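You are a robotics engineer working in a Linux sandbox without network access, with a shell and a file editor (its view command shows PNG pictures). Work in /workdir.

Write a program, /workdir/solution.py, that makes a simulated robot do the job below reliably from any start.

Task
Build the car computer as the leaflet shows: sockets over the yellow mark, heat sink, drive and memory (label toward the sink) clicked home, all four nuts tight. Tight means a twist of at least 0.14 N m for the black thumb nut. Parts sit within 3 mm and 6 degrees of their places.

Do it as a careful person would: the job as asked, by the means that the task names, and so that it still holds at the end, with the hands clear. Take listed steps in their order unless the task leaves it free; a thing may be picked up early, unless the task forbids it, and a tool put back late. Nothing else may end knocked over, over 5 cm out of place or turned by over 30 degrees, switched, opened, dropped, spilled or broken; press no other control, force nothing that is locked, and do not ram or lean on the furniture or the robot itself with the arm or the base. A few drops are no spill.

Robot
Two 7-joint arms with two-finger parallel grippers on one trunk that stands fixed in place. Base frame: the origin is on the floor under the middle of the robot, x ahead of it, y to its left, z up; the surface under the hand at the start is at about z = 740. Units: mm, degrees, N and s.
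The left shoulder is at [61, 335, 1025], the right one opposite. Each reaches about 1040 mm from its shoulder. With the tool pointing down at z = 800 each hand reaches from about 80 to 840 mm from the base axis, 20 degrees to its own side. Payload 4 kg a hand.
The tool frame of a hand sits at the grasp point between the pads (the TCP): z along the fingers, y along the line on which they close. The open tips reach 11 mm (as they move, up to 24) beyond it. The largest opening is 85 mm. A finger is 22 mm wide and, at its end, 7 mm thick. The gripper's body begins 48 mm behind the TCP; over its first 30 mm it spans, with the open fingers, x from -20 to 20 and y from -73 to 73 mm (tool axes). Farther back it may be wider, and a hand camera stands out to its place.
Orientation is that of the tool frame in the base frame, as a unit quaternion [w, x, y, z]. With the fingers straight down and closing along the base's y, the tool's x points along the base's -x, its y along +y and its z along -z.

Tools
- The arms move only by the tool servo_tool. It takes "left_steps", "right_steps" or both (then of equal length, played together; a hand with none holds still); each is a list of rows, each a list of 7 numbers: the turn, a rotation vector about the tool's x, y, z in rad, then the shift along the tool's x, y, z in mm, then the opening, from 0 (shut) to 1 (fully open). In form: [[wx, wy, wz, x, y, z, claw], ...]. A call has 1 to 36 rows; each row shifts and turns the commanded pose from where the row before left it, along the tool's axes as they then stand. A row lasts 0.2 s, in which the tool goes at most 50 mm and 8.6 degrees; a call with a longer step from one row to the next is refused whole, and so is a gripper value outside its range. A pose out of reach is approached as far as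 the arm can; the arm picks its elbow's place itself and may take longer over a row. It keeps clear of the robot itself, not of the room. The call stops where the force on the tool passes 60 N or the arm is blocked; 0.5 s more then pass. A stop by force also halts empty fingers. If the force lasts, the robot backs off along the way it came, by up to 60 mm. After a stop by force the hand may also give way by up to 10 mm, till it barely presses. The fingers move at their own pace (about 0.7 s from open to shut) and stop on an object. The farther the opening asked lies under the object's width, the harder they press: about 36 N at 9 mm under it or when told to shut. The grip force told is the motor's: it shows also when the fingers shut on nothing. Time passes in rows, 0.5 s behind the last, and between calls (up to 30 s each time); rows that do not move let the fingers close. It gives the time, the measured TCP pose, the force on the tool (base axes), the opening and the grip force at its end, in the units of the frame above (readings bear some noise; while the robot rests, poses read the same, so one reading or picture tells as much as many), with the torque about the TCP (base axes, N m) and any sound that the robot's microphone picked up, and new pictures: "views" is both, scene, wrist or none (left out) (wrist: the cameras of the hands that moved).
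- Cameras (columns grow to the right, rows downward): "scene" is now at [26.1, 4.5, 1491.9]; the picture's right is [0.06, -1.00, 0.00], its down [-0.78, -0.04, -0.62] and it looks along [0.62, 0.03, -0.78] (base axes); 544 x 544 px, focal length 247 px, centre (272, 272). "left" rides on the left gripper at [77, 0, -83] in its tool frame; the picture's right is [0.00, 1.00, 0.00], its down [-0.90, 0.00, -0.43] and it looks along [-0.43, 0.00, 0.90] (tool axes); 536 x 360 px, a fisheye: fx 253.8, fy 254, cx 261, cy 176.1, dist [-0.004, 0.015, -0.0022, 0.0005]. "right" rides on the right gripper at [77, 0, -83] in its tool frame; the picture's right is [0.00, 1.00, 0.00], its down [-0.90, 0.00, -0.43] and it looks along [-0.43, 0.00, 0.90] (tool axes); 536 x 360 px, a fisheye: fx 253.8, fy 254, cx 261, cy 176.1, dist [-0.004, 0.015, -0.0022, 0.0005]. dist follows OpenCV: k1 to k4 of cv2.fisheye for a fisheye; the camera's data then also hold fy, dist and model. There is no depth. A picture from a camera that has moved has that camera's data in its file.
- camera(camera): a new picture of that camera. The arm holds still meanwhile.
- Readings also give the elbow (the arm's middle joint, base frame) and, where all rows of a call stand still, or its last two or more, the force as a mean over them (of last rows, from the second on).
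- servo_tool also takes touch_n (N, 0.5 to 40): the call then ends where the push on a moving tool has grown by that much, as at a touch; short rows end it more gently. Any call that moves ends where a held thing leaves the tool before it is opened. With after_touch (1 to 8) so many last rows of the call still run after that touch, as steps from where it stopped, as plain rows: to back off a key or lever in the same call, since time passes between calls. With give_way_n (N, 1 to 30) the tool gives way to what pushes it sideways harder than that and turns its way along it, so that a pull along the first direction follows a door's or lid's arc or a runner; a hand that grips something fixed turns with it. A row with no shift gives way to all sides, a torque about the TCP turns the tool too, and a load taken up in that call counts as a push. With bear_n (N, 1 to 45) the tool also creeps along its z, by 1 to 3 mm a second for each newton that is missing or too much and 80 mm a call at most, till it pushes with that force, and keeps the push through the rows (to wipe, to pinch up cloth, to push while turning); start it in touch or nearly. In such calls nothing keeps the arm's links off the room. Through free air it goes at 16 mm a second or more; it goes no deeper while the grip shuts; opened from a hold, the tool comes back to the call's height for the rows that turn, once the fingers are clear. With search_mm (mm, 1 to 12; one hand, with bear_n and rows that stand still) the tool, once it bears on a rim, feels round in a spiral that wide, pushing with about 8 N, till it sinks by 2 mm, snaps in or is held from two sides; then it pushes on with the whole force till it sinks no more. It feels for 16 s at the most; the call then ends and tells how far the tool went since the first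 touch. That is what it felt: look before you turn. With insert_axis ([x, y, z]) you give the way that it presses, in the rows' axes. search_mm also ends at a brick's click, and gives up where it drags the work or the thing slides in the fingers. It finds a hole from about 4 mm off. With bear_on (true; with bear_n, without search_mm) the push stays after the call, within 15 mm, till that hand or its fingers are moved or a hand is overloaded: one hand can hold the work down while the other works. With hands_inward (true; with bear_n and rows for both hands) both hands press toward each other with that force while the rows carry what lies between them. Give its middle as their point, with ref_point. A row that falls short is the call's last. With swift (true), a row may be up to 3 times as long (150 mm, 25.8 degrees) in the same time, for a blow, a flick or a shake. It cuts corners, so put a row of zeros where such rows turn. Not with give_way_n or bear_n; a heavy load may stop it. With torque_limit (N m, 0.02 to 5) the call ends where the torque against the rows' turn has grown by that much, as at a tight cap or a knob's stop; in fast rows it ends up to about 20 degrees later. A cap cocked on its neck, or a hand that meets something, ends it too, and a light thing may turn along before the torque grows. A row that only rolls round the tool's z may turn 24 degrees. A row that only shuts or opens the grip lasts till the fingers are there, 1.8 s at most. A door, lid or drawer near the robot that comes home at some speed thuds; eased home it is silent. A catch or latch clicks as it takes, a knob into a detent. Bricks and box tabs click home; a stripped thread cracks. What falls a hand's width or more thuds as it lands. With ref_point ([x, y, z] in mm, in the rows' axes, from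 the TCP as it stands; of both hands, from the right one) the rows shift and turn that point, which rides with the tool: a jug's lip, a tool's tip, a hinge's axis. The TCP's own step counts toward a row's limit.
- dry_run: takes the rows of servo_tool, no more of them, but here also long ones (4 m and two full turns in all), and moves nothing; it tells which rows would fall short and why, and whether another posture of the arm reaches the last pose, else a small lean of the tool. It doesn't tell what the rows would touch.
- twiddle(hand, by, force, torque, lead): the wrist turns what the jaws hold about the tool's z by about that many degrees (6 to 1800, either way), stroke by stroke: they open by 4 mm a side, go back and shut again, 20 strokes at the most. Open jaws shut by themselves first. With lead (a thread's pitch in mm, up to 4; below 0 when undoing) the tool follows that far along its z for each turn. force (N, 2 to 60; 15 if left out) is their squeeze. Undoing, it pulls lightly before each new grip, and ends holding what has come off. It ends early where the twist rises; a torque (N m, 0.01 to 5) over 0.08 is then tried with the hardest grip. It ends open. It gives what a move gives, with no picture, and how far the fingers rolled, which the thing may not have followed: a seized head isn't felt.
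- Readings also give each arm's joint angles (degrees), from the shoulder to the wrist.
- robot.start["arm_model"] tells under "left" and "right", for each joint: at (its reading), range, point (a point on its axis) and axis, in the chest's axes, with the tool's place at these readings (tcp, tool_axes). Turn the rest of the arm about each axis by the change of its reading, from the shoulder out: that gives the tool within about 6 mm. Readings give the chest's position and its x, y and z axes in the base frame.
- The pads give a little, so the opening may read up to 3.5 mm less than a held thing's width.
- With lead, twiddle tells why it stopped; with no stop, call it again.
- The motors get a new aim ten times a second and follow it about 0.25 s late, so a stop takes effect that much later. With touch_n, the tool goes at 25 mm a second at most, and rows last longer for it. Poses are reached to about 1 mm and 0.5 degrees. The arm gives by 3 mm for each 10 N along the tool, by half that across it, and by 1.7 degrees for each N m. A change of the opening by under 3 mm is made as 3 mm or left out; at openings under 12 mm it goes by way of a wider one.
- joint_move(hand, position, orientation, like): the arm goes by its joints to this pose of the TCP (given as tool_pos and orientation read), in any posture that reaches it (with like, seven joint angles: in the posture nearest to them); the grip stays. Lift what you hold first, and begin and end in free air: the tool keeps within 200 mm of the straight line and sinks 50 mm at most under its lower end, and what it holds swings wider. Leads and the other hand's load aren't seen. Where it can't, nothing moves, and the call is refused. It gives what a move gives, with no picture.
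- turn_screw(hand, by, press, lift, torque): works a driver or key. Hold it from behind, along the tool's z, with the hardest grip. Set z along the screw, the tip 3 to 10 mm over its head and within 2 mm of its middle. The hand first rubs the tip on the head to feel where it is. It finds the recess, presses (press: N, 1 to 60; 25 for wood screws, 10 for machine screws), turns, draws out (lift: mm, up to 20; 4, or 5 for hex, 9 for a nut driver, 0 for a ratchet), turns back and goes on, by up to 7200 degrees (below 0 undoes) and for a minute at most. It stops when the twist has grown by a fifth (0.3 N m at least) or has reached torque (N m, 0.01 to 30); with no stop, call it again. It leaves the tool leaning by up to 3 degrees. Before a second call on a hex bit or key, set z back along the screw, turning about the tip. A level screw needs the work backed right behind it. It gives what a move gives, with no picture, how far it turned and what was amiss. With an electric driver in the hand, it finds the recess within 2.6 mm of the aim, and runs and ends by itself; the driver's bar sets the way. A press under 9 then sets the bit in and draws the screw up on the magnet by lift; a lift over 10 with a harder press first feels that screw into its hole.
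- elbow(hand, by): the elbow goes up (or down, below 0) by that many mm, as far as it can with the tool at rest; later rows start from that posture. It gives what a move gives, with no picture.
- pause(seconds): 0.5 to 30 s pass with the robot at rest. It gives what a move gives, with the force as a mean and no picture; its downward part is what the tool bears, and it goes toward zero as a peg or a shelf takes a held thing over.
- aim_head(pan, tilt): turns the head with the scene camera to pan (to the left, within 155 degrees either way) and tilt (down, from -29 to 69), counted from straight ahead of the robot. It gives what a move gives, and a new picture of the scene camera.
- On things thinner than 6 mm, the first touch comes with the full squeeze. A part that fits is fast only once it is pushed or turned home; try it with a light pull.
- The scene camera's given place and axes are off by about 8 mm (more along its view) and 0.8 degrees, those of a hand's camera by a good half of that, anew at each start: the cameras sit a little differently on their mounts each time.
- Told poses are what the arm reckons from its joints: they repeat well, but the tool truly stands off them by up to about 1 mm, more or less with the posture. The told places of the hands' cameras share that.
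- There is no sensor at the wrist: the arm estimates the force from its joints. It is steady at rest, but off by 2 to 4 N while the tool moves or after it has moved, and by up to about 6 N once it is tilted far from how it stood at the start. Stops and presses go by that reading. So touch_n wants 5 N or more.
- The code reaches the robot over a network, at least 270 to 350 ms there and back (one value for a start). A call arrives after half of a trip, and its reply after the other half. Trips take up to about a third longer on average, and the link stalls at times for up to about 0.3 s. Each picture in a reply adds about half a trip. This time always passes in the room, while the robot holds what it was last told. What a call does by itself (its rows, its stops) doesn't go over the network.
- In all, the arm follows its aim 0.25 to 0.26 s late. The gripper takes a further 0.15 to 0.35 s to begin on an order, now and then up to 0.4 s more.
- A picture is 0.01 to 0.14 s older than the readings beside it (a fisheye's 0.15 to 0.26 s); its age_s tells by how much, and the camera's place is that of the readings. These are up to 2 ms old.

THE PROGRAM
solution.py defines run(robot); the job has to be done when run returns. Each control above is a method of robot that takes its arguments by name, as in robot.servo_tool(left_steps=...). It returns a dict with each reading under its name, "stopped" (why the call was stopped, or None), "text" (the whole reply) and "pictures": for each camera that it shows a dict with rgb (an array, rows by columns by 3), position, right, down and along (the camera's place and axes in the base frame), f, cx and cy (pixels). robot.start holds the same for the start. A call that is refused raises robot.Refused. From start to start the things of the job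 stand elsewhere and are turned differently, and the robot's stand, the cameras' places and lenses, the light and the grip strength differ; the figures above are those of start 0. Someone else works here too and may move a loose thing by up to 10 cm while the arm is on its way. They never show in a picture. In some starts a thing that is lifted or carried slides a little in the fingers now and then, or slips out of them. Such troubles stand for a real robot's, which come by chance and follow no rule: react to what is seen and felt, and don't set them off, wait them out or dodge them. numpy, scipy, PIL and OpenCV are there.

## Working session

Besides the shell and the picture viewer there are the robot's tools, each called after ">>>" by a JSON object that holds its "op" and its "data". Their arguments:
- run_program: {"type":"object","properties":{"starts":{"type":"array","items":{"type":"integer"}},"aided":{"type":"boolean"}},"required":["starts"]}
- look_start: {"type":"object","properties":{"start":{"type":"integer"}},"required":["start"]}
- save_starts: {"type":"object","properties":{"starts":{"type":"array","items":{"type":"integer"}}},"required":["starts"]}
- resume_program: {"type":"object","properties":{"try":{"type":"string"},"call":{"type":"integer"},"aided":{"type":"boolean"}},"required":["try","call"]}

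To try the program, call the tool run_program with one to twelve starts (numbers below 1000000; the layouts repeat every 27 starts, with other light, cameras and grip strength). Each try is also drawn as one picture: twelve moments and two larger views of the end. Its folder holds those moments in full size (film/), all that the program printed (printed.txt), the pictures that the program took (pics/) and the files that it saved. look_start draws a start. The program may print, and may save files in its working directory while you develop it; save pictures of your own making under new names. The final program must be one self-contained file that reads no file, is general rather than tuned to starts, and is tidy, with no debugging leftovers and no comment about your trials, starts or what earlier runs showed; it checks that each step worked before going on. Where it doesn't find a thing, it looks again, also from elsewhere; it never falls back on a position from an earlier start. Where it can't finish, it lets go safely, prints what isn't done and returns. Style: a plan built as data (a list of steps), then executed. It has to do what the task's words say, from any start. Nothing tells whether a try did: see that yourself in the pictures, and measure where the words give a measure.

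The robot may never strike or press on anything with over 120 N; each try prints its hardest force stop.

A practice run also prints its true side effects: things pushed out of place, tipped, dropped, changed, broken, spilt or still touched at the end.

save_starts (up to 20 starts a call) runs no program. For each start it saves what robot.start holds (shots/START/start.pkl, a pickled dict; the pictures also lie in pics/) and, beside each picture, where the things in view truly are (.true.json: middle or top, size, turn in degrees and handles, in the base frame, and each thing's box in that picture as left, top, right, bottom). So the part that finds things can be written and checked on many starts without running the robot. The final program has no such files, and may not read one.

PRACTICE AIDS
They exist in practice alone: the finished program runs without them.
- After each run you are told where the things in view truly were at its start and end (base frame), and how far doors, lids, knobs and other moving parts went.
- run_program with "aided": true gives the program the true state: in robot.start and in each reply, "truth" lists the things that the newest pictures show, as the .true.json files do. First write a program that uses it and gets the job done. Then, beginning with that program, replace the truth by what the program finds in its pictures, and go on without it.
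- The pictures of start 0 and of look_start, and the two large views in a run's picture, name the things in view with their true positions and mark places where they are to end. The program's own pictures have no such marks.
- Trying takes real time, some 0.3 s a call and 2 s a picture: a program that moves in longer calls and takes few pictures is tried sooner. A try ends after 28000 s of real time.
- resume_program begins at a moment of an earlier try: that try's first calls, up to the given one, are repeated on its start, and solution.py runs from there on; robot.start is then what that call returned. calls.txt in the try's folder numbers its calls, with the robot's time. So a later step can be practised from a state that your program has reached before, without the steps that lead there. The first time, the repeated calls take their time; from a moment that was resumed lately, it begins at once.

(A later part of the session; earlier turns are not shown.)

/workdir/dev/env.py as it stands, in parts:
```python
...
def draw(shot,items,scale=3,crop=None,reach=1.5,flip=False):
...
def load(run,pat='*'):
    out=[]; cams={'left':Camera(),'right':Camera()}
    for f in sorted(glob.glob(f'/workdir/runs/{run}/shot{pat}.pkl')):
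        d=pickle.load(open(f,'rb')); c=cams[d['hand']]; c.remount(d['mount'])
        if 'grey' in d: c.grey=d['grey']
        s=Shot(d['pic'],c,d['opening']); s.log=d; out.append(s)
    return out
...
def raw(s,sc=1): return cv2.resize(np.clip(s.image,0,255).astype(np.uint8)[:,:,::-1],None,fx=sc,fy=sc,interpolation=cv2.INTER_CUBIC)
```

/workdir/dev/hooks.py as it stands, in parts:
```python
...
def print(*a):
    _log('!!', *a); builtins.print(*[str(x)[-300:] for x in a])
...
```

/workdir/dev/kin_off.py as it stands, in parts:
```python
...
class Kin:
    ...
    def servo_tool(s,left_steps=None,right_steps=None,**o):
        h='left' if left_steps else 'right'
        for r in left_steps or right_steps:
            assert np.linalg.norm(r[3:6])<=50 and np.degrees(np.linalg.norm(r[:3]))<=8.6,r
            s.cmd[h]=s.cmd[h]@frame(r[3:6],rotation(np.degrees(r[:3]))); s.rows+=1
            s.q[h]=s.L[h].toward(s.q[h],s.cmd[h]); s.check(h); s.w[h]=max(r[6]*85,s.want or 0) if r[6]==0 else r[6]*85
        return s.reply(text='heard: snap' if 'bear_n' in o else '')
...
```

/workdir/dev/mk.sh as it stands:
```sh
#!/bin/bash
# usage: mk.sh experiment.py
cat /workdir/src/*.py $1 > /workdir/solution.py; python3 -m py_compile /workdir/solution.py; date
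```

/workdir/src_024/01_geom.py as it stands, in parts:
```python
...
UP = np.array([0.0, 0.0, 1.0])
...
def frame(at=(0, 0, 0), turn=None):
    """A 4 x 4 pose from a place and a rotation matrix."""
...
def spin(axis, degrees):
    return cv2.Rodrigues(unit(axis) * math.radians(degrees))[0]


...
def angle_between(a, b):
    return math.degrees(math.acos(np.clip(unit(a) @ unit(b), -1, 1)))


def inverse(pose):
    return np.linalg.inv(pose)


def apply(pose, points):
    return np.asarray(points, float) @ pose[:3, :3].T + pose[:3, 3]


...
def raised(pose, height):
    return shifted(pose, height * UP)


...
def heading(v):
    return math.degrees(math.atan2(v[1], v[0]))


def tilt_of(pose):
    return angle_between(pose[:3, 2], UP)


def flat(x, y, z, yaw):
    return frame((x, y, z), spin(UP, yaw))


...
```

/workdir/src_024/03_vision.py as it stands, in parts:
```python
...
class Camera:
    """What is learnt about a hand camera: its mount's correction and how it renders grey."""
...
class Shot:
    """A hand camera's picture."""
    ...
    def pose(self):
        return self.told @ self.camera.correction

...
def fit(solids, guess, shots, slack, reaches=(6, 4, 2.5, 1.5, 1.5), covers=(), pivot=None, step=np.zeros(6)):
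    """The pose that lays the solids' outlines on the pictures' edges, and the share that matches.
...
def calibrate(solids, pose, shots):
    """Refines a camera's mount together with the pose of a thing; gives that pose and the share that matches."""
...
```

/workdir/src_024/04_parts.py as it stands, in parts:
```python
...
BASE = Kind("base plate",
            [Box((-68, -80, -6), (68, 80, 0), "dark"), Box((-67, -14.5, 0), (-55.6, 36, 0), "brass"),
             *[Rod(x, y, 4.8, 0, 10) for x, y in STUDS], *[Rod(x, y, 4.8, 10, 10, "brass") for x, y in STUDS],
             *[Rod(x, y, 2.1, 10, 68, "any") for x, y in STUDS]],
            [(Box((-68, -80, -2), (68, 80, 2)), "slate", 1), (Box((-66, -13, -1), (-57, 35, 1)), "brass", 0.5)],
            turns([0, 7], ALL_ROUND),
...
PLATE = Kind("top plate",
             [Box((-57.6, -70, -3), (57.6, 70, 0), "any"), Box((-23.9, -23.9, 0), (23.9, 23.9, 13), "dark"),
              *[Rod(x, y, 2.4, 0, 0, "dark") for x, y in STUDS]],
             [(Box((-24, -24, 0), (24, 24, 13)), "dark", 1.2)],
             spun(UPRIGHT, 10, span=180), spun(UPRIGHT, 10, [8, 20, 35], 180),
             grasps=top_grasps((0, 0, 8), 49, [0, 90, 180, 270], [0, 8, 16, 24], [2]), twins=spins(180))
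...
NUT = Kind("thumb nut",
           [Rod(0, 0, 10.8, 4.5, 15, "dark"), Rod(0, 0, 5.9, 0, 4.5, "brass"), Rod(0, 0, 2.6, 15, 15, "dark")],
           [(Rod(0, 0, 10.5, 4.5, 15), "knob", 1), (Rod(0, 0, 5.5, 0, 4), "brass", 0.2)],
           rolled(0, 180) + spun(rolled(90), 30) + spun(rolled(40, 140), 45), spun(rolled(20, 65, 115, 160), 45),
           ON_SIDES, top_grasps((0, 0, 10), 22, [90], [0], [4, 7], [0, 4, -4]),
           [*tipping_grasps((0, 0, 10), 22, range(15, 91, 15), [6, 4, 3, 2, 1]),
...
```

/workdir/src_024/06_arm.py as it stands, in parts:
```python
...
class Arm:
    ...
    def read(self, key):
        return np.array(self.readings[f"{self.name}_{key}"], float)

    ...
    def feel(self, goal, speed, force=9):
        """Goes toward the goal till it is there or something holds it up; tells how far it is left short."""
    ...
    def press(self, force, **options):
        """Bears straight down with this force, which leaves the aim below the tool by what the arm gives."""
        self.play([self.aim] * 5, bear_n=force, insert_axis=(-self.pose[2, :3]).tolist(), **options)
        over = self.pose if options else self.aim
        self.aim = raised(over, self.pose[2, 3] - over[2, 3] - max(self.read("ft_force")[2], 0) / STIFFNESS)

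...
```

```bash
cd /workdir; dev/mk.sh; cat dev/kin_off.py | cut -c1-240; grep -n -A22 "begin base plate" runs/025_start209/log.txt | cut -c1-200; grep -n -A22 "begin base plate" runs/025_start200/log.txt | cut -c1-200
```

```text
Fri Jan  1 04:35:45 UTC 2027
"""Runs the whole plan on a kinematic stand-in: reports elbow-wall room and joint-limit margins."""
exec(open('/workdir/dev/plan_off.py').read().split("if __name__")[0])
class Kin:
    class Refused(Exception): pass
    def __init__(s,n):
        s.start=pickle.load(open(f'/workdir/shots/{n}/start.pkl','rb'))
        s.L={h:Linkage(s.start['arm_model'][h],s.start['chest position']) for h in('left','right')}
        s.q={h:np.array(s.start[h+'_joint angles'],float) for h in s.L}
        s.cmd={h:s.L[h].chain(s.q[h])[1] for h in s.L}; s.w={h:85. for h in s.L}; s.want=None
        s.start=dict(s.start); s.start.update(s.reply()); s.minroom=999; s.minlim=999; s.rows=0; s.swings=0; s.ev=[]; s.tag=''; s.lowel=9999; s.worst=''
    def reply(s,stopped=None,text=''):
        r=dict(stopped=stopped,text=text)
        for h in s.L:
            P,T,_=s.L[h].chain(s.q[h]); x,y,z,w=Rotation.from_matrix(T[:3,:3]).as_quat()
            r.update({h+'_tool_pos':T[:3,3].tolist(),h+'_orientation':[w,x,y,z],h+'_joint angles':s.q[h].tolist(),h+'_grip_width':s.w[h],h+'_ft_force':[0,0,0],h+'_elbow':P[3].tolist()})
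        return r
    def check(s,h):
        P=s.L[h].chain(s.q[h])[0]; room=s.walls.clearance(P[3])-ELBOW_RADIUS
        if room<s.minroom: s.minroom=room; s.worst=s.tag
        s.lowel=min(s.lowel,P[3][2]); s.j6=min(getattr(s,'j6',99),s.q[h][5])
        lim=(s.L[h].limits-abs(s.q[h]))
        if lim.min()<1 and (not s.ev or s.ev[-1]!=(s.tag,h[0],int(lim.argmin())+1)): s.ev.append((s.tag,h[0],int(lim.argmin())+1))
        s.minlim=min(s.minlim,lim.min())
    def servo_tool(s,left_steps=None,right_steps=None,**o):
        h='left' if left_steps else 'right'
        for r in left_steps or right_steps:
            assert np.linalg.norm(r[3:6])<=50 and np.degrees(np.linalg.norm(r[:3]))<=8.6,r
            s.cmd[h]=s.cmd[h]@frame(r[3:6],rotation(np.degrees(r[:3]))); s.rows+=1
            s.q[h]=s.L[h].toward(s.q[h],s.cmd[h]); s.check(h); s.w[h]=max(r[6]*85,s.want or 0) if r[6]==0 else r[6]*85
        return s.reply(text='heard: snap' if 'bear_n' in o else '')
    def joint_move(s,hand,like,**k):
        s.q[hand]=np.array(like); s.check(hand); s.swings+=1; s.cmd[hand]=s.L[hand].chain(s.q[hand])[1]; return s.reply()
    def twiddle(s,hand,**k):
        s.q[hand]=s.q[hand].copy(); s.q[hand][6]=s.rng.choice([172,-172,100,20]); s.cmd[hand]=s.L[hand].chain(s.q[hand])[1]; s.w[hand]=30
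        return s.reply('torque','fingers rolled: 10')
def trial(n,verbose=False):
    truth=scene(n).bench; r=Kin(n); r.walls=truth.walls(); r.rng=np.random.default_rng(n); job=Job(r); out=[]
    Arm.look=lambda a: 'shot'; Camera.balance=lambda *a: None
    Job.measure=lambda *a,**k: True; Job.check_hold=lambda *a: None
    Bench.height_in=lambda *a: 0.
    def stock(b,*a,**k): b.things=truth.things
    Bench.take_stock=stock
    Bench.refresh=lambda b,shots,c,rad,kind: b.loose(kind)
    missed=[]; v=job.view
    def view(arm,*a):
        try: return v(arm,*a)
        except Blocked as e: missed.append(r.tag[:7]+':'+str(e)[4:5]+str(e)[-5:]); raise
    job.view=view
    p=job.pick
    def pick(way): r.want=way.grasp.width; p(way)
    job.pick=pick
    globals()['calibrate']=lambda solids,pose,shots: (pose,1.)
    def press(a,force,**o):
        a.clicked=True
    Arm.press=press
    Job.set_on=lambda j,way,seat: (j.enter(way,seat,2),setattr(way.arm,'load',None),way.arm.grip(31))
    for st in PLAN:
        r.tag=st.name
        for job.attempt in range(3):
            try: 
                if job.attempt: job.sits=lambda *a: False
                job.attempt=0; st.action(job,st); break
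            except Trouble as e: out.append(f'{st.name}: {e}'); job.recover()
        job.__dict__.pop('sits',None)
    print(n,f'room {r.minroom:.0f} ({r.worst}) lim {r.minlim:.0f} j6 {r.j6:.0f} elbow {r.lowel:.0f} rows {r.rows} swings {r.swings}',r.ev[:4],'missed',missed,out,flush=True)
if __name__=='__main__':
    for n in map(int,sys.argv[1:]) if sys.argv[1:] else range(27): trial(n)
25:[81|126] === begin base plate
26-[81|126]  PICK right base plate cost 3 (463.8,32.0,754.6 y7.4 t7.9) -> (527.7,32.0,758.0 y0.0 t0.0) lean 8,0 grasp [ 44.  -54.   40.3]
27-[83|165]   r servo 11 [499.2 -15.9 864.2] j[20. 49. -6.] l8 e1355 F [-0.6  0.4  1.9] w15.6 
28-[84|165]  measure #26 base plate True share 0.84 moved [-1.6 -1.6 -0.4] 0.3deg -> (462.2,30.4,754.2 y7.7 t7.9)  vs[-1,-1,-1 y-83.0 T8]
29-[85|166]   r servo 1 [499.3 -17.6 855. ] j[20. 47. -6.] l8 e1352 F [-1.5 -0.1  0.2] w15.6 
30-[86|170]   r servo 15 touch_n=11 [506.8 -17.4 801.5] j[22. 40. -8.] l8 e1326 F [-1.1 -0.6  0.9] w15.6 
31-[87|172]   r servo 1 [507.  -17.5 801.7] j[22. 40. -8.] l8 e1327 F [-0.7 -0.6  0.8] w4.4 
32-[88|174]   r servo 4 [506.5 -17.3 815.1] j[21. 43. -7.] l8 e1333 F [-1.   0.2 -7.8] w4.4 
33-[89|177]   r servo 11 [571.1 -21.6 819. ] j[14. 60. -1.] l0 e1283 F [-0.8  1.2 -7.5] w4.4 
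34-[90|178]   r servo 1 [571.5 -21.6 808.4] j[15. 59. -1.] l0 e1278 F [ 0.3  0.2 -6.7] w4.4 
35-[91|180]   r servo 6 touch_n=9 [571.7 -22.9 798.6] j[15. 58. -1.] l0 e1274 F [-1.3  0.4 -7.3] w4.4 
36-[92|181]   r servo 1 [571.7 -22.2 798.8] j[15. 58. -1.] l0 e1274 F [-0.4  0.2 -0.5] w12.7 
37-[93|183]   r servo 7 [572.  -22.5 858.8] j[14. 65. -0.] l0 e1298 F [-0.6  0.3  0.8] w12.7 
38-[93|183]  recover
39-[94|184]   r servo 1 [571.9 -22.5 858.4] j[14. 65. -0.] l0 e1298 F [-0.7  0.3  0.7] w12.7 
40-[101|194]  refresh #27,28 cpu 6.8 base plate(521.0,25.6,756.9 y8.1 t0.2) m1.44 vs[-1,-0,-1 y-82.0 T0] | loose {'he': 1, 'sp': 4, 'th': 4}
41-[101|194] === base plate done cpu 8
42-[101|194] === begin main board
43-[108|214]  refresh #29,30 cpu 4.6 main board(673.3,223.0,763.1 y-0.2 t0.2) m1.21 vs[1,1,-1 y-90.0 T0] | loose {'he': 1, 'sp': 4, 'th': 4}
44-[108|214]  route way=True final=True cpu 0.0
45-[108|214]  PICK left main board cost 2 (673.3,223.0,763.1 y-0.2 t0.2) -> (521.0,25.6,769.6 y8.1 t0.0) lean 0,0 grasp [ 0. 16. 23.]
46-[109|222]   l servo 10 [673.  238.4 812.9] j[  7.  63. -13.] l0 e1267 F [-0.2  0.3 -0.9] w58.4 
47-[110|222]  measure #31 main board True share 0.60 moved [-0.3  0.2  0.3] 0.3deg -> (673.0,223.1,763.3 y0.0 t0.2)  vs[1,1,-0 y-90.0 T0]
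26:[83|131] === begin base plate
27-[83|131]  PICK left base plate cost 0 (638.1,-27.0,757.1 y-0.2 t0.1) -> (637.4,2.4,758.0 y0.0 t0.0) lean 0,0 grasp [-44.  -54.   40.3]
28-[84|166]   l servo 20 [594.1 -81.1 862. ] j[ 6. 79. -0.] l0 e1230 F [-1.1 -0.5  0.1] w16.3 
29-[85|166]  measure #26 base plate True share 0.84 moved [-0.1 -0.2 -0. ] 0.2deg -> (638.0,-27.1,757.0 y-0.1 t0.1)  vs[-0,1,0 y-90.0 T0]
30-[86|167]   l servo 1 [593.3 -80.9 853.2] j[ 6. 78. -1.] l0 e1227 F [-1.7  0.   0.3] w16.3 
31-[87|171]   l servo 15 touch_n=11 [593.9 -81.4 798.2] j[ 6. 72. -1.] l0 e1208 F [-1.3 -0.2  0.9] w16.3 
32-[88|172]   l servo 1 [593.9 -81.4 798.3] j[ 6. 72. -1.] l0 e1208 F [-1.2 -0.1  0.8] w4.5 
33-[89|174]   l servo 4 [593.8 -81.1 812.8] j[ 5. 73. -0.] l1 e1215 F [-0.2  0.7 -7.2] w4.5 
34-[90|176]   l servo 6 [593.4 -52.6 818.2] j[ 6. 70.  1.] l0 e1236 F [-0.8 -0.5 -7.7] w4.5 
35-[91|177]   l servo 1 [594.1 -52.1 807.4] j[ 6. 69.  1.] l0 e1231 F [-0.2 -0.8 -7.2] w4.5 
36-[92|179]   l servo 6 touch_n=9 [593.4 -52.8 798.4] j[ 6. 68.  0.] l0 e1228 F [-1.2 -1.9 -4.2] w4.5 
37-[93|181]   l servo 1 [593.5 -52.7 798.6] j[ 6. 68.  0.] l0 e1228 F [-0.8 -1.3  0.7] w14.1 
38-[94|184]   l servo 8 [593.4 -53.5 859.3] j[ 6. 75.  1.] l0 e1250 F [ 0.  -0.4 -1.2] w14.1 
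39-[94|184]  recover
40-[95|185]   l servo 1 [593.  -53.4 858.5] j[ 6. 75.  1.] l0 e1250 F [-0.1 -0.4 -1.2] w14.1 
41-[102|194]  refresh #27,28 cpu 6.8 base plate(637.7,1.7,756.9 y-0.4 t0.2) m1.46 vs[-0,1,-1 y-90.0 T0] | loose {'he': 1, 'sp': 4, 'th': 4}
42-[102|194] === base plate done cpu 8
43-[102|194] === begin main board
44-[108|210]  refresh #29,30 cpu 3.3 main board(723.0,173.4,762.1 y-0.2 t0.3) m1.07 vs[1,1,-2 y-90.0 T0] | loose {'he': 1, 'sp': 4, 'th': 4}
45-[108|210]  route way=True final=True cpu 0.0
46-[108|210]  PICK left main board cost 4 (723.0,173.4,762.1 y-0.2 t0.3) -> (637.7,1.7,769.6 y-0.4 t0.0) lean 0,0 grasp [ 0. 16. 23.]
47-[109|217]   l servo 9 [723.3 189.4 811.9] j[  0.  73. -12.] l0 e1213 F [ 0.2 -0.7  0.7] w58.2 
48-[110|217]  measure #31 main board True share 0.61 moved [-0.3 -0.2  0.4] 0.3deg -> (722.7,173.2,762.5 y-0.0 t0.2)  vs[0,1,-1 y-90.0 T0]
```

```bash
cd /workdir && cat dev/env.py | tail -32 | cut -c1-220; cat > /tmp/c.py <<'EOF'
exec(open('/workdir/dev/env.py').read())
import json
np.set_printoptions(suppress=True, precision=2)
def pic(run,name,cam,opening=85):
    p=json.load(open(f'/workdir/runs/{run}/pics/{name}.json')); p['rgb']=cv2.imread(f'/workdir/runs/{run}/pics/{name}.png')[:,:,::-1]
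    return Shot(p,cam,opening)
for n in ['492_right','498_right','500_right']:
    s=pic('024_start209',n,Camera()); print(n,s.tool[:3,3],heading(s.tool[:3,0]))
EOF
python3 /tmp/c.py
```

```text
def crop(s,p,sc=3,sz=(300,300)):
    q=s.project(np.array([p],float))[0]
    im=cv2.resize(np.clip(s.image,0,255).astype(np.uint8)[:,:,::-1],None,fx=sc,fy=sc,interpolation=cv2.INTER_CUBIC)
    return cv2.getRectSubPix(im,sz,(float(q[0]*sc),float(q[1]*sc)))
np.set_printoptions(suppress=True,linewidth=200)
import time
NAMES={'work board':'grey work board','base plate':'computer base plate','main board':'main board','top plate':'top plate with fan','heat sink':'blue heat sink','memory card':'blue memory card','flash drive':'red flash d
def versus(th,T):
    c=apply(th.pose,(corners_of(th.kind.solids).min(0)+corners_of(th.kind.solids).max(0))/2); tt=[t for t in T if t['name']==NAMES[th.kind.name]]
    t=min(tt,key=lambda t:np.linalg.norm(t['centre'][:2]-c[:2])) if tt else None
    if t is None or np.linalg.norm(t['centre'][:2]-c[:2])>15: return f"{th.match:.2f}({c[0]:.0f},{c[1]:.0f})"
    d=c-t['centre']; o=f"{th.match:.2f}[{d[0]:.0f},{d[1]:.0f},{d[2]:.0f}"
    if t['tilt'] or tilt_of(th.pose)>2: o+=f" T{tilt_of(th.pose):.0f}/{t['tilt']}"
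    per={'heat sink':90,'top plate':180,'flash drive':180}.get(th.kind.name,360)
    if th.kind.name not in('spacer','thumb nut'):
        e=(heading(th.pose[:3,0])-t['yaw']-90+per/2)%per-per/2
        if abs(e)>1.5: o+=f" y{e:.0f}"
    return o+']'
KN={k.name:k for k in (WORK,*KINDS)}
def shots(run,ns,cams=None):
    out=[]; cams=cams or {'left':Camera(),'right':Camera()}
    for n in ns:
        d=pickle.load(open(f'/workdir/runs/{run}/shot{n:03d}.pkl','rb')); c=cams[d['hand']]; c.remount(d['mount']); c.grey=d['grey']
        pic=dict(d['pic']); pic['rgb']=cv2.imdecode(pic['rgb'],1)
        s=Shot(pic,c,d['opening']); s.log=d; s.number=n; out.append(s)
    return out
def bench_of(s):
    B=Bench(); B.cloth=s.log['cloth']
    for k,p,f,m in s.log['things']:
        t=Thing(KN[k],p,m); t.fitted=f; B.things.append(t)
    return B
def raw(s,sc=1): return cv2.resize(np.clip(s.image,0,255).astype(np.uint8)[:,:,::-1],None,fx=sc,fy=sc,interpolation=cv2.INTER_CUBIC)
492_right [ 480.45 -324.88  789.95] -36.48348104445164
498_right [468.91  70.92 875.22] 49.22288123805794
500_right [469.45  68.59 859.83] 49.71631334602853
```

```bash
cd /workdir && cat > dev/x_peek.py <<'EOF'


def run(robot):
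    np.set_printoptions(suppress=True, precision=2, linewidth=200)
    readings = dict(robot.start)
    arm = Arm(robot, 'right', readings); arm.claw = 0.0
    def show(tag):
        r = robot.camera(camera='right')
        print(tag, arm.pose[:3, 3], arm.read('ft_force'), arm.opening, [l for l in readings['text'].splitlines() if 'since' in l], (readings.get('stopped') or '')[:60])
        print('    ', *[(t['name'][-5:], t['centre'], t['tilt']) for t in r.get('truth') or [] if any(k in t['name'] for k in ('nut', 'top plate')) and t['centre'][1] > 0])
    show('start')
    home = raised(arm.pose, -11.4)
    arm.feel(raised(home, 1.4), 1.5); show('feel')
    arm.press(10); show('press')
    arm.press(10, search_mm=3); show('search')
EOF
dev/mk.sh dev/x_peek.py
```

```text
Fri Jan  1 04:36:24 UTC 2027
```

>>> {"op": "resume_program", "data": {"try": "024_start209", "call": 449, "aided": true}}

```text
start 209: the program ran to its end; ended at 1231 s after 7 calls; force stops 0; side effects: cc base is still touched; cc nut is still touched; picture: runs/027_start209/film.png
truly, at the start (base frame, mm): computer base plate middle [459.0, 31.0, 786.0], turned -83.0 degrees; main board middle [672.0, 222.0, 771.0], turned -90.0 degrees; top plate with fan middle [673.0, -178.0, 771.0], turned -90.0 degrees; brass spacer middle [596.0, -83.0, 774.0], turned -73.0 degrees; brass spacer middle [507.0, -156.0, 774.0], turned 180.0 degrees; brass spacer middle [491.0, -123.0, 774.0], turned 102.0 degrees; brass spacer middle [561.0, -270.0, 774.0], turned 29.0 degrees; blue heat sink middle [433.0, 203.0, 753.0], turned -46.0 degrees; blue memory card middle [568.0, 267.0, 768.0], turned -90.0 degrees; red flash drive middle [508.0, 267.0, 771.0], turned -90.0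 degrees; black thumb nut middle [538.0, -112.0, 759.0], turned -10.0 degrees; black thumb nut middle [435.0, -142.0, 747.0], turned -164.0 degrees; black thumb nut middle [466.0, -295.0, 751.0], turned 144.0 degrees; black thumb nut middle [481.0, -325.0, 747.0], turned 138.0 degrees; grey work board middle [608.0, 22.0, 753.0], turned -90.0 degrees; green work shorts middle [582.0, 481.0, 773.0], its own corners (two of the hem, then the upper outer ends) [[572.0, 435.0, 741.0], [701.0, 444.0, 741.0], [700.0, 548.0, 745.0], [552.0, 574.0, 742.0]], the middle of its top edge [658.0, 501.0, 741.0], 18% lying open
truly, at the end (base frame, mm): computer base plate middle [516.0, 25.0, 789.0], turned -83.0 degrees; main board middle [516.0, 24.0, 777.0], turned -83.0 degrees; top plate with fan middle [516.0, 25.0, 824.0], turned -83.0 degrees; brass spacer middle [566.0, -23.0, 794.0], turned -23.0 degrees; brass spacer middle [478.0, -34.0, 792.0], turned -173.0 degrees; brass spacer middle [553.0, 84.0, 792.0], turned 80.0 degrees; brass spacer middle [466.0, 74.0, 791.0], turned 61.0 degrees; blue heat sink middle [515.0, 40.0, 785.0], turned -83.0 degrees; blue memory card middle [556.0, 29.0, 787.0], turned -83.0 degrees; red flash drive middle [521.0, -8.0, 790.0], turned -84.0 degrees; black thumb nut middle [552.0, 84.0, 825.0], turned -40.0 degrees; black thumb nut middle [565.0, -23.0, 827.0], turned -178.0 degrees; black thumb nut middle [466.0, -295.0, 751.0], turned 144.0 degrees; black thumb nut middle [475.0, 67.0, 828.0], turned -135.0 degrees; grey work board middle [608.0, 22.0, 753.0], turned -90.0 degrees; green work shorts middle [582.0, 481.0, 773.0], its own corners (two of the hem, then the upper outer ends) [[572.0, 435.0, 741.0], [701.0, 444.0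, 741.0], [700.0, 548.0, 745.0], [552.0, 574.0, 742.0]], the middle of its top edge [658.0, 501.0, 741.0], 18% lying open
start [470.3  68.2 856.5] [0.8 1.8 1.6] 22.0 [] 
     ('h fan', [522.0, 23.0, 824.0], 0) ('b nut', [555.0, 83.0, 825.0], 0) ('b nut', [470.0, 68.0, 836.0], 0)
feel [470.4  69.3 852.6] [-0.3  0.7  9.7] 22.0 [] 
     ('h fan', [520.0, 24.0, 824.0], 2) ('b nut', [554.0, 84.0, 825.0], 2) ('b nut', [470.0, 69.0, 832.0], 0)
press [470.7  69.4 852.6] [-0.1  0.8  9.7] 22.0 [] 
     ('h fan', [520.0, 24.0, 824.0], 2) ('b nut', [554.0, 84.0, 825.0], 2) ('b nut', [470.0, 69.0, 832.0], 0)
search [475.   66.7 848.9] [-1.3 -0.6  2.4] 22.0 ['the right tool went since the first touch: [4.3, -2.8, -3.9]'] stopped in row 5 (right hand): it sank and bears again, or i
     ('h fan', [516.0, 25.0, 824.0], 1) ('b nut', [552.0, 84.0, 825.0], 1) ('b nut', [475.0, 67.0, 828.0], 1)
```

```bash
cd /workdir; dev/mk.sh; cat >> dev/env.py <<'EOF'
import json
def pic(run,name,cam,opening=85):
    p=json.load(open(f'/workdir/runs/{run}/pics/{name}.json')); p['rgb']=cv2.imread(f'/workdir/runs/{run}/pics/{name}.png')[:,:,::-1]
    return Shot(p,cam,opening)
EOF
cat > /tmp/c.py <<'EOF'
exec(open('/workdir/dev/env.py').read())
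np.set_printoptions(suppress=True, precision=2)
run='024_start209'; cam=Camera()
C=[pic(run,f'{n:03d}_right',cam) for n in (51,55,58,62,66,69,73)]
g=frame((463.8,32,754.6),spin((0,1,0),-7.9)@spin(UP,7.4))
p,q=calibrate(BASE.solids,g,C); print(p[:3,3],tilt_of(p),q,cam.mount)
grasp=NUT.grasps[0]; held=inverse(grasp.pose)
ims=[]
for n in ['498_right','500_right']:
    s=pic(run,n,cam,22)
    pivot=s.tool@inverse(grasp.pose)@grasp.pinch
    for slid in (0,5,10,15):
        pose,share=fit(NUT.solids,raised(s.tool@held,-slid),[s],(0.4,0.2,2,0.3,0.6,0.4),(5,3,1.5,1.5),pivot=pivot)
        print(n,slid,round(share,2),(inverse(s.tool)@pose)[:3,3]-held[:3,3])
    for start in ((522,23),(520,25)):
        pose,share=fit(PLATE.solids,flat(*start,817.6,8),[s],(2,2,.3,.15,.15,1.5),covers=[(NUT.solids,s.tool@held)])
        print('  plate',pose[:3,3],round(heading(pose[:3,0]),1),round(share,2),'stud',apply(pose,(-44,54,0)))
    ims.append(draw(s,[(NUT.solids,s.tool@held),(PLATE.solids,pose)],scale=3))
print([i.shape for i in ims])
cv2.imwrite('/workdir/v/c209.png',np.hstack([i[:,400:1500] if i.shape[1]>1500 else i for i in ims]))
EOF
python3 /tmp/c.py
```

```text
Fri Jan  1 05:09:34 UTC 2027
[462.56  30.81 754.24] 7.911219724118808 0.821283979178716 [ 2.35  2.06  2.64 -0.19 -0.29  0.3 ]
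498_right 0 0.55 [-0.23  0.08  0.23]
498_right 5 0.6 [-0.48  0.09  0.8 ]
498_right 10 0.14 [ 0.   -0.    9.89]
498_right 15 0.07 [-0.06 -0.02 14.88]
  plate [521.42  22.18 817.45] 9.6 0.55 stud [469.06  68.12 817.68]
  plate [521.4   22.19 817.48] 9.6 0.55 stud [469.05  68.14 817.69]
500_right 0 0.5 [-0.09  0.05  0.42]
500_right 5 0.5 [-0.3   0.04  0.99]
500_right 10 0.2 [-0.01 -0.11  9.96]
500_right 15 0.12 [-0.18  0.11 13.31]
  plate [521.69  22.26 817.52] 9.7 0.62 stud [469.18  68.04 817.71]
  plate [521.65  22.33 817.6 ] 9.7 0.6 stud [469.18  68.15 817.78]
[(1080, 1608, 3), (1080, 1608, 3)]
```

View /workdir/v/c209.png

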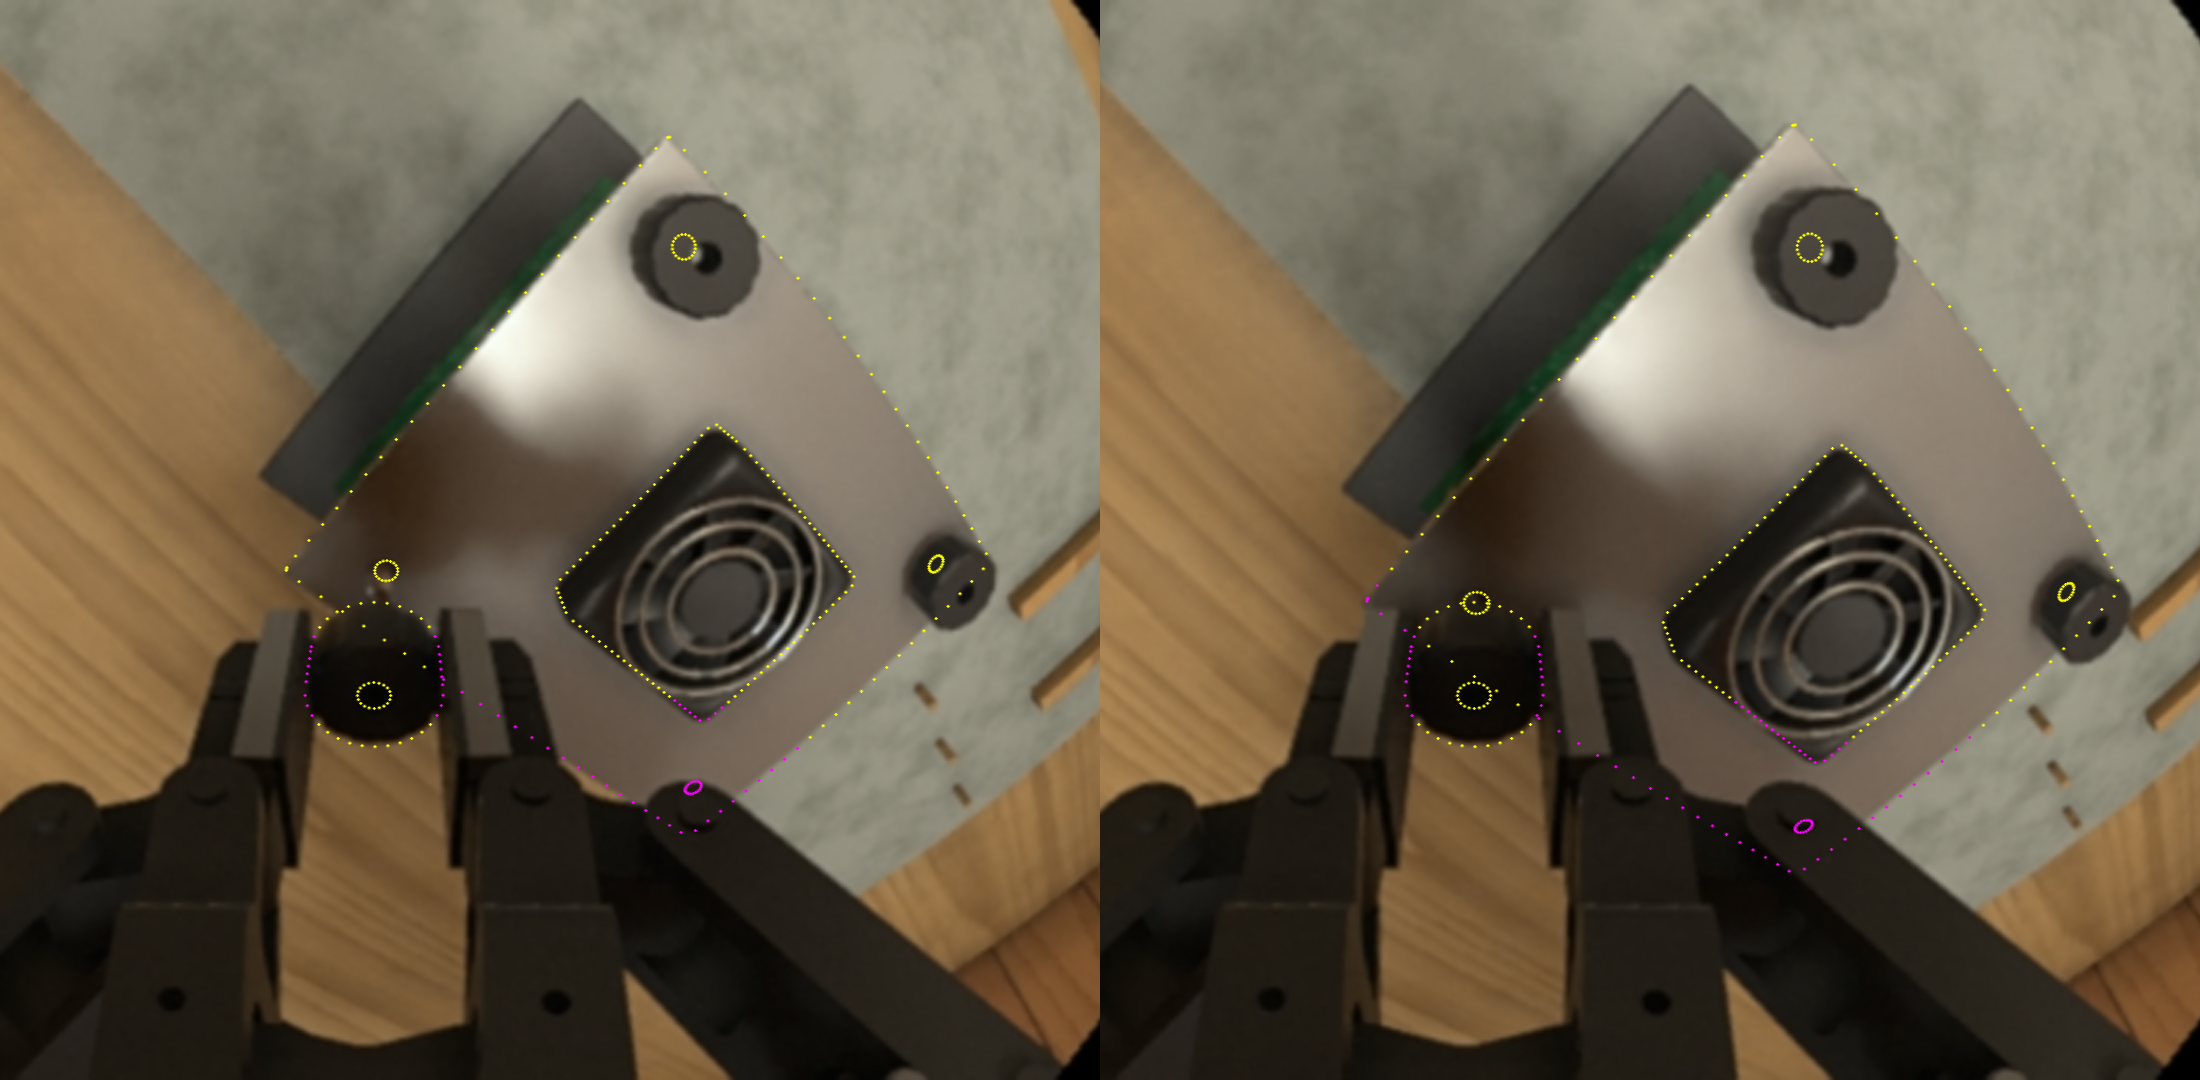

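```bash
cd /workdir && sed -n 80,150p runs/024_start200/calls.txt | tr '\n' ';' | sed 's/ s / /g; s/servo_tool/S/g'; echo; ls runs/024_start200/pics | grep png | sed -n 28,42p | tr '\n' ' '; echo; ls runs/024_start201/pics | grep png | tail -52 | tr '\n' ' ' | sed 's/.png//g'; echo; sed -n 500,665p runs/024_start201/calls.txt | tr '\n' ';' | sed 's/ s / /g; s/servo_tool/S/g;s/camera/C/g'
```

```text
80 124.7 camera;81 127.7 S;82 128.7 S;83 129.1 camera;84 163.4 S;85 163.8 camera;86 165.1 S;87 169.0 S;88 170.4 S;89 172.0 S;90 174.1 S;91 175.1 S;92 176.2 S;93 177.2 S;94 180.0 S;95 181.0 S;96 182.1 S;97 183.1 S;98 184.6 S;99 186.1 S;100 187.6 S;101 189.8 S;102 191.8 S;103 192.9 S;104 193.2 camera;105 196.4 S;106 197.5 S;107 197.8 camera;108 209.5 S;109 212.8 S;110 213.2 camera;111 214.4 S;112 215.5 S;113 216.5 S;114 220.3 S;115 222.0 S;116 223.7 S;117 225.9 S;118 227.0 S;119 228.1 S;120 229.1 S;121 230.9 S;122 233.2 S;123 235.7 S;124 236.7 S;125 238.5 S;126 240.8 S;127 241.8 S;128 242.2 camera;129 245.4 S;130 246.4 S;131 246.7 camera;132 258.3 S;133 261.2 S;134 262.3 S;135 262.6 camera;136 265.8 S;137 266.8 S;138 267.2 camera;139 272.9 S;140 273.2 camera;141 274.6 S;142 276.4 S;143 278.5 S;144 280.2 S;145 283.4 S;146 283.8 camera;147 285.5 S;148 285.9 camera;149 287.2 S;150 289.4 S;
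098_left.png 102_left.png 105_left.png 126_left.png 130_left.png 134_right.png 154_right.png 157_right.png 162_left.png 165_left.png 168_left.png 174_left.png 176_left.png 185_left.png 189_left.png 
544_right 548_right 551_right 554_right 557_right 560_right 563_right 567_left 570_left 573_left 576_left 579_left 582_left 586_right 589_right 592_right 595_right 599_right 602_right 605_right 608_right 611_right 614_right 617_right 620_left 630_right 633_right 637_right 640_right 643_right 646_right 649_right 652_right 655_right 658_right 663_left 669_left 677_left 680_left 683_left 686_left 689_left 695_left 702_left 710_right 713_right 716_right 720_right 723_right 725_right 731_right 733_right 
500 1480.7 S;501 1481.1 C;502 1485.5 S;503 1486.6 S;504 1487.0 C;505 1491.5 S;506 1492.5 S;507 1492.9 C;508 1498.6 S;509 1500.4 S;510 1501.5 S;511 1501.9 C;512 1504.0 S;513 1505.0 S;514 1505.4 C;515 1507.5 S;516 1508.5 S;517 1508.9 C;518 1511.3 S;519 1512.4 S;520 1512.8 C;521 1514.8 S;522 1515.9 S;523 1516.3 C;524 1518.4 S;525 1519.5 S;526 1519.8 C;527 1522.5 S;528 1524.1 S;529 1525.2 S;530 1525.5 C;531 1527.6 S;532 1528.7 S;533 1529.2 C;534 1531.2 S;535 1532.3 S;536 1532.7 C;537 1535.2 S;538 1536.4 S;539 1536.8 C;540 1539.0 S;541 1540.0 S;542 1540.4 C;543 1542.5 S;544 1543.5 S;545 1543.9 C;546 1553.4 S;547 1554.5 S;548 1554.8 C;549 1558.1 S;550 1559.1 S;551 1559.5 C;552 1564.7 S;553 1565.8 S;554 1566.2 C;555 1570.6 S;556 1571.7 S;557 1572.0 C;558 1576.5 S;559 1577.5 S;560 1577.9 C;561 1587.3 S;562 1592.6 S;563 1593.0 C;564 1594.3 S;565 1595.4 S;566 1596.5 S;567 1598.1 S;568 1599.2 S;569 1601.3 S;570 1606.6 S;571 1609.8 S;572 1610.9 S;573 1611.2 C;574 1614.5 S;575 1615.6 S;576 1616.0 C;577 1621.7 S;578 1622.7 S;579 1623.1 C;580 1627.6 S;581 1628.7 S;582 1629.1 C;583 1633.6 S;584 1634.6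 S;585 1635.0 C;586 1641.1 S;587 1642.2 S;588 1642.6 C;589 1645.8 S;590 1646.9 S;591 1647.3 C;592 1652.6 S;593 1653.7 S;594 1654.0 C;595 1658.6 S;596 1659.6 S;597 1660.0 C;598 1664.5 S;599 1665.6 S;600 1666.0 C;601 1675.8 S;602 1678.2 joint_move;603 1680.2 joint_move;604 1684.5 S;605 1684.9 C;606 1686.1 S;607 1687.8 S;608 1689.2 S;609 1690.9 S;610 1698.6 S;611 1699.0 C;612 1700.2 S;613 1702.3 S;614 1703.8 S;615 1705.0 S;616 1709.4 S;617 1710.4 S;618 1710.8 C;619 1714.2 S;620 1715.3 S;621 1715.7 C;622 1721.0 S;623 1722.1 S;624 1722.5 C;625 1726.9 S;626 1728.0 S;627 1728.4 C;628 1732.8 S;629 1733.9 S;630 1734.3 C;631 1739.8 S;632 1742.3 joint_move;633 1744.1 joint_move;634 1746.0 joint_move;635 1753.9 S;636 1754.2 C;637 1755.7 S;638 1757.4 S;639 1759.2 S;640 1760.9 S;641 1769.0 S;642 1770.1 S;643 1770.5 C;644 1771.8 S;645 1773.7 S;646 1775.2 S;647 1776.4 S;648 1780.9 S;649 1784.0 S;650 1785.1 S;651 1785.4 C;652 1788.7 S;653 1789.8 S;654 1790.2 C;655 1795.5 S;656 1796.5 S;657 1796.8 C;658 1801.3 S;659 1802.4 S;660 1802.7 C;661 1807.2 S;662 1808.3 S;663 1808.8 C;664 1814.8 S;665 1815.1 C;
```

```bash
cd /workdir && cat > /tmp/c.py <<'EOF'
exec(open('/workdir/dev/env.py').read())
np.set_printoptions(suppress=True, precision=1)
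def sheet(run,names,out,cols=3):
    ims=[]
    for n in names:
        s=pic(run,n,Camera()); print(n,s.tool[:3,3],round(heading(s.tool[:3,0])),round(angle_between(-UP,s.tool[:3,2])))
        im=raw(s); cv2.putText(im,n,(5,20),0,.6,(0,255,255),2); ims.append(im)
    while len(ims)%cols: ims.append(ims[0]*0)
    cv2.imwrite(out,np.vstack([np.hstack(ims[i:i+cols]) for i in range(0,len(ims),cols)]))
sheet('024_start200',['105_left','126_left','130_left','134_right','154_right','157_right'],'/workdir/v/a200.png')
sheet('024_start201',['620_left','630_right','663_left','669_left','677_left','689_left','695_left','702_left','710_right'],'/workdir/v/b201.png')
EOF
sed -n '3,8p' /tmp/c.py >> dev/env.py; python3 /tmp/c.py; python3 - <<'EOF'
import pickle
s=pickle.load(open('/workdir/shots/11/start.pkl','rb')); print(s['left_joint angles'],s['right_joint angles'])
EOF
```

```text
105_left [593.5 -80.6 861.6] -40 0
126_left [637.  -10.7 863.7] -71 4
130_left [627.1 -27.4 863.5] 8 4
134_right [609.6  30.5 861.9] 32 0
154_right [626.2   2.7 862.7] 2 4
157_right [635.8  -8.2 863.4] 82 4
620_left [ 621.2 -143.1  793.5] -99 44
630_right [615.9  15.9 931.7] -8 5
663_left [ 583.7 -168.8  790.7] -11 45
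669_left [469.1  45.6 787.7] -120 45
677_left [476.9  72.  859.9] -73 4
689_left [483.7  76.9 863.3] 72 15
695_left [499.7  96.2 774.9] -121 60
702_left [420.1  -4.3 788.7] -30 30
710_right [401.2   2.7 863.1] 4 4
[-5.5, 26.5, -36.6, 76.6, 15.6, 81.8, 149.6] [-29.3, 29.7, -66.8, 81.0, 27.1, 86.6, 144.0]
```

View /workdir/v/a200.png

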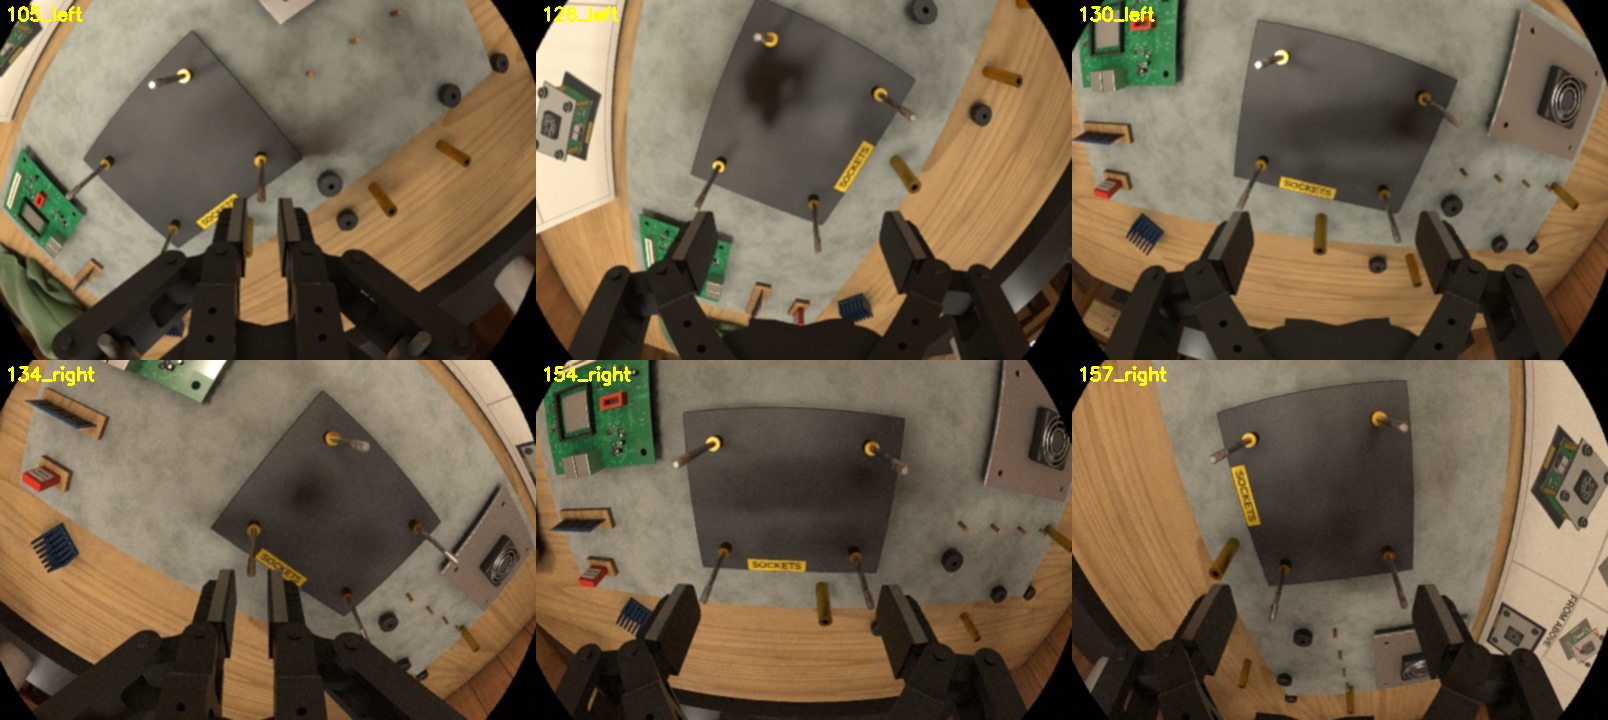

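View /workdir/v/b201.png

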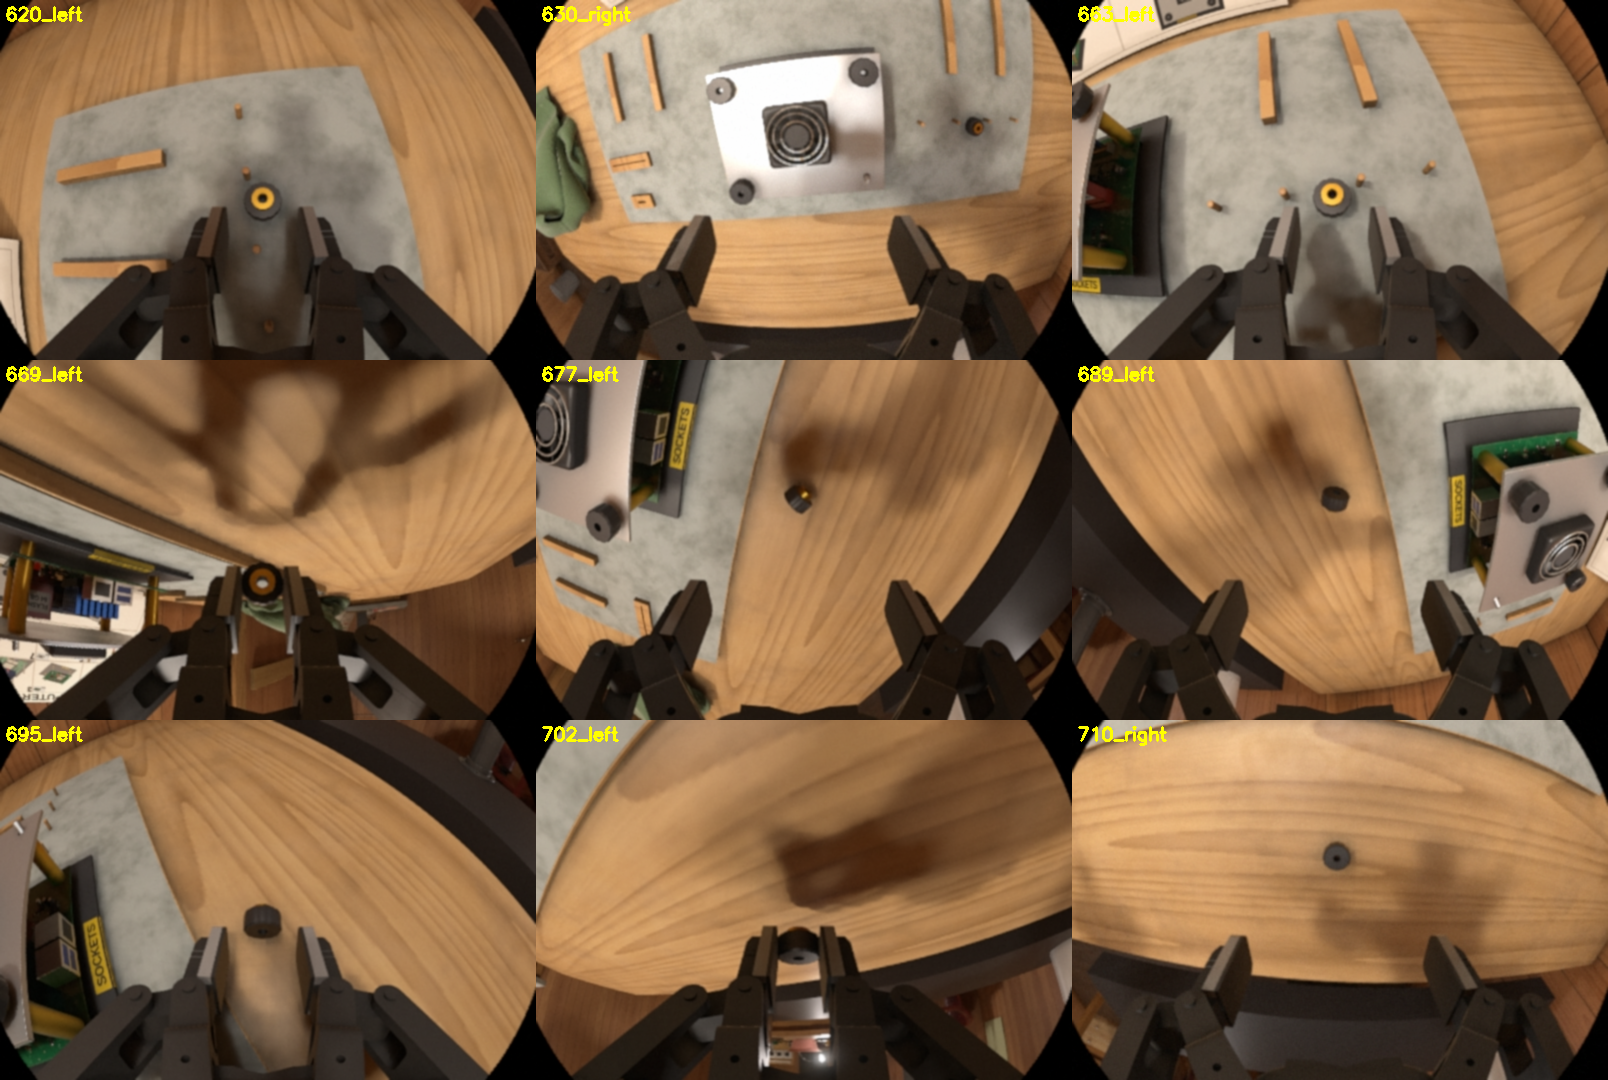

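```bash
cd /workdir && cat > dev/x_peek.py <<'EOF'


def run(robot):
    np.set_printoptions(suppress=True, precision=2, linewidth=200)
    s = robot.start
    print(s['left_tool_pos'], s['left_orientation'], s['left_ft_force'], s['left_wrist_torque'], s['left_grip_width'], s['left_finger_force'], s['left_joint angles'], s['stopped'])
    r = robot.camera(camera='left')
    print(*[(t['name'], t['centre'], t['yaw'], t['tilt'], t['foot_top_z']) for t in r.get('truth') or [] if 'base' in t['name']])
    for k in range(4):
        r = robot.servo_tool(left_steps=[[0, 0, 0, 0, 0, -5, 0]] + [[0] * 7], views='wrist'); print(r['left_tool_pos'], r['left_ft_force'], r['left_wrist_torque'])
        print(*[(t['name'], t['centre'], t['yaw'], t['tilt'], t['foot_top_z']) for t in r.get('truth') or [] if 'base' in t['name']])
EOF
dev/mk.sh dev/x_peek.py
```

```text
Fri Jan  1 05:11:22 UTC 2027
```

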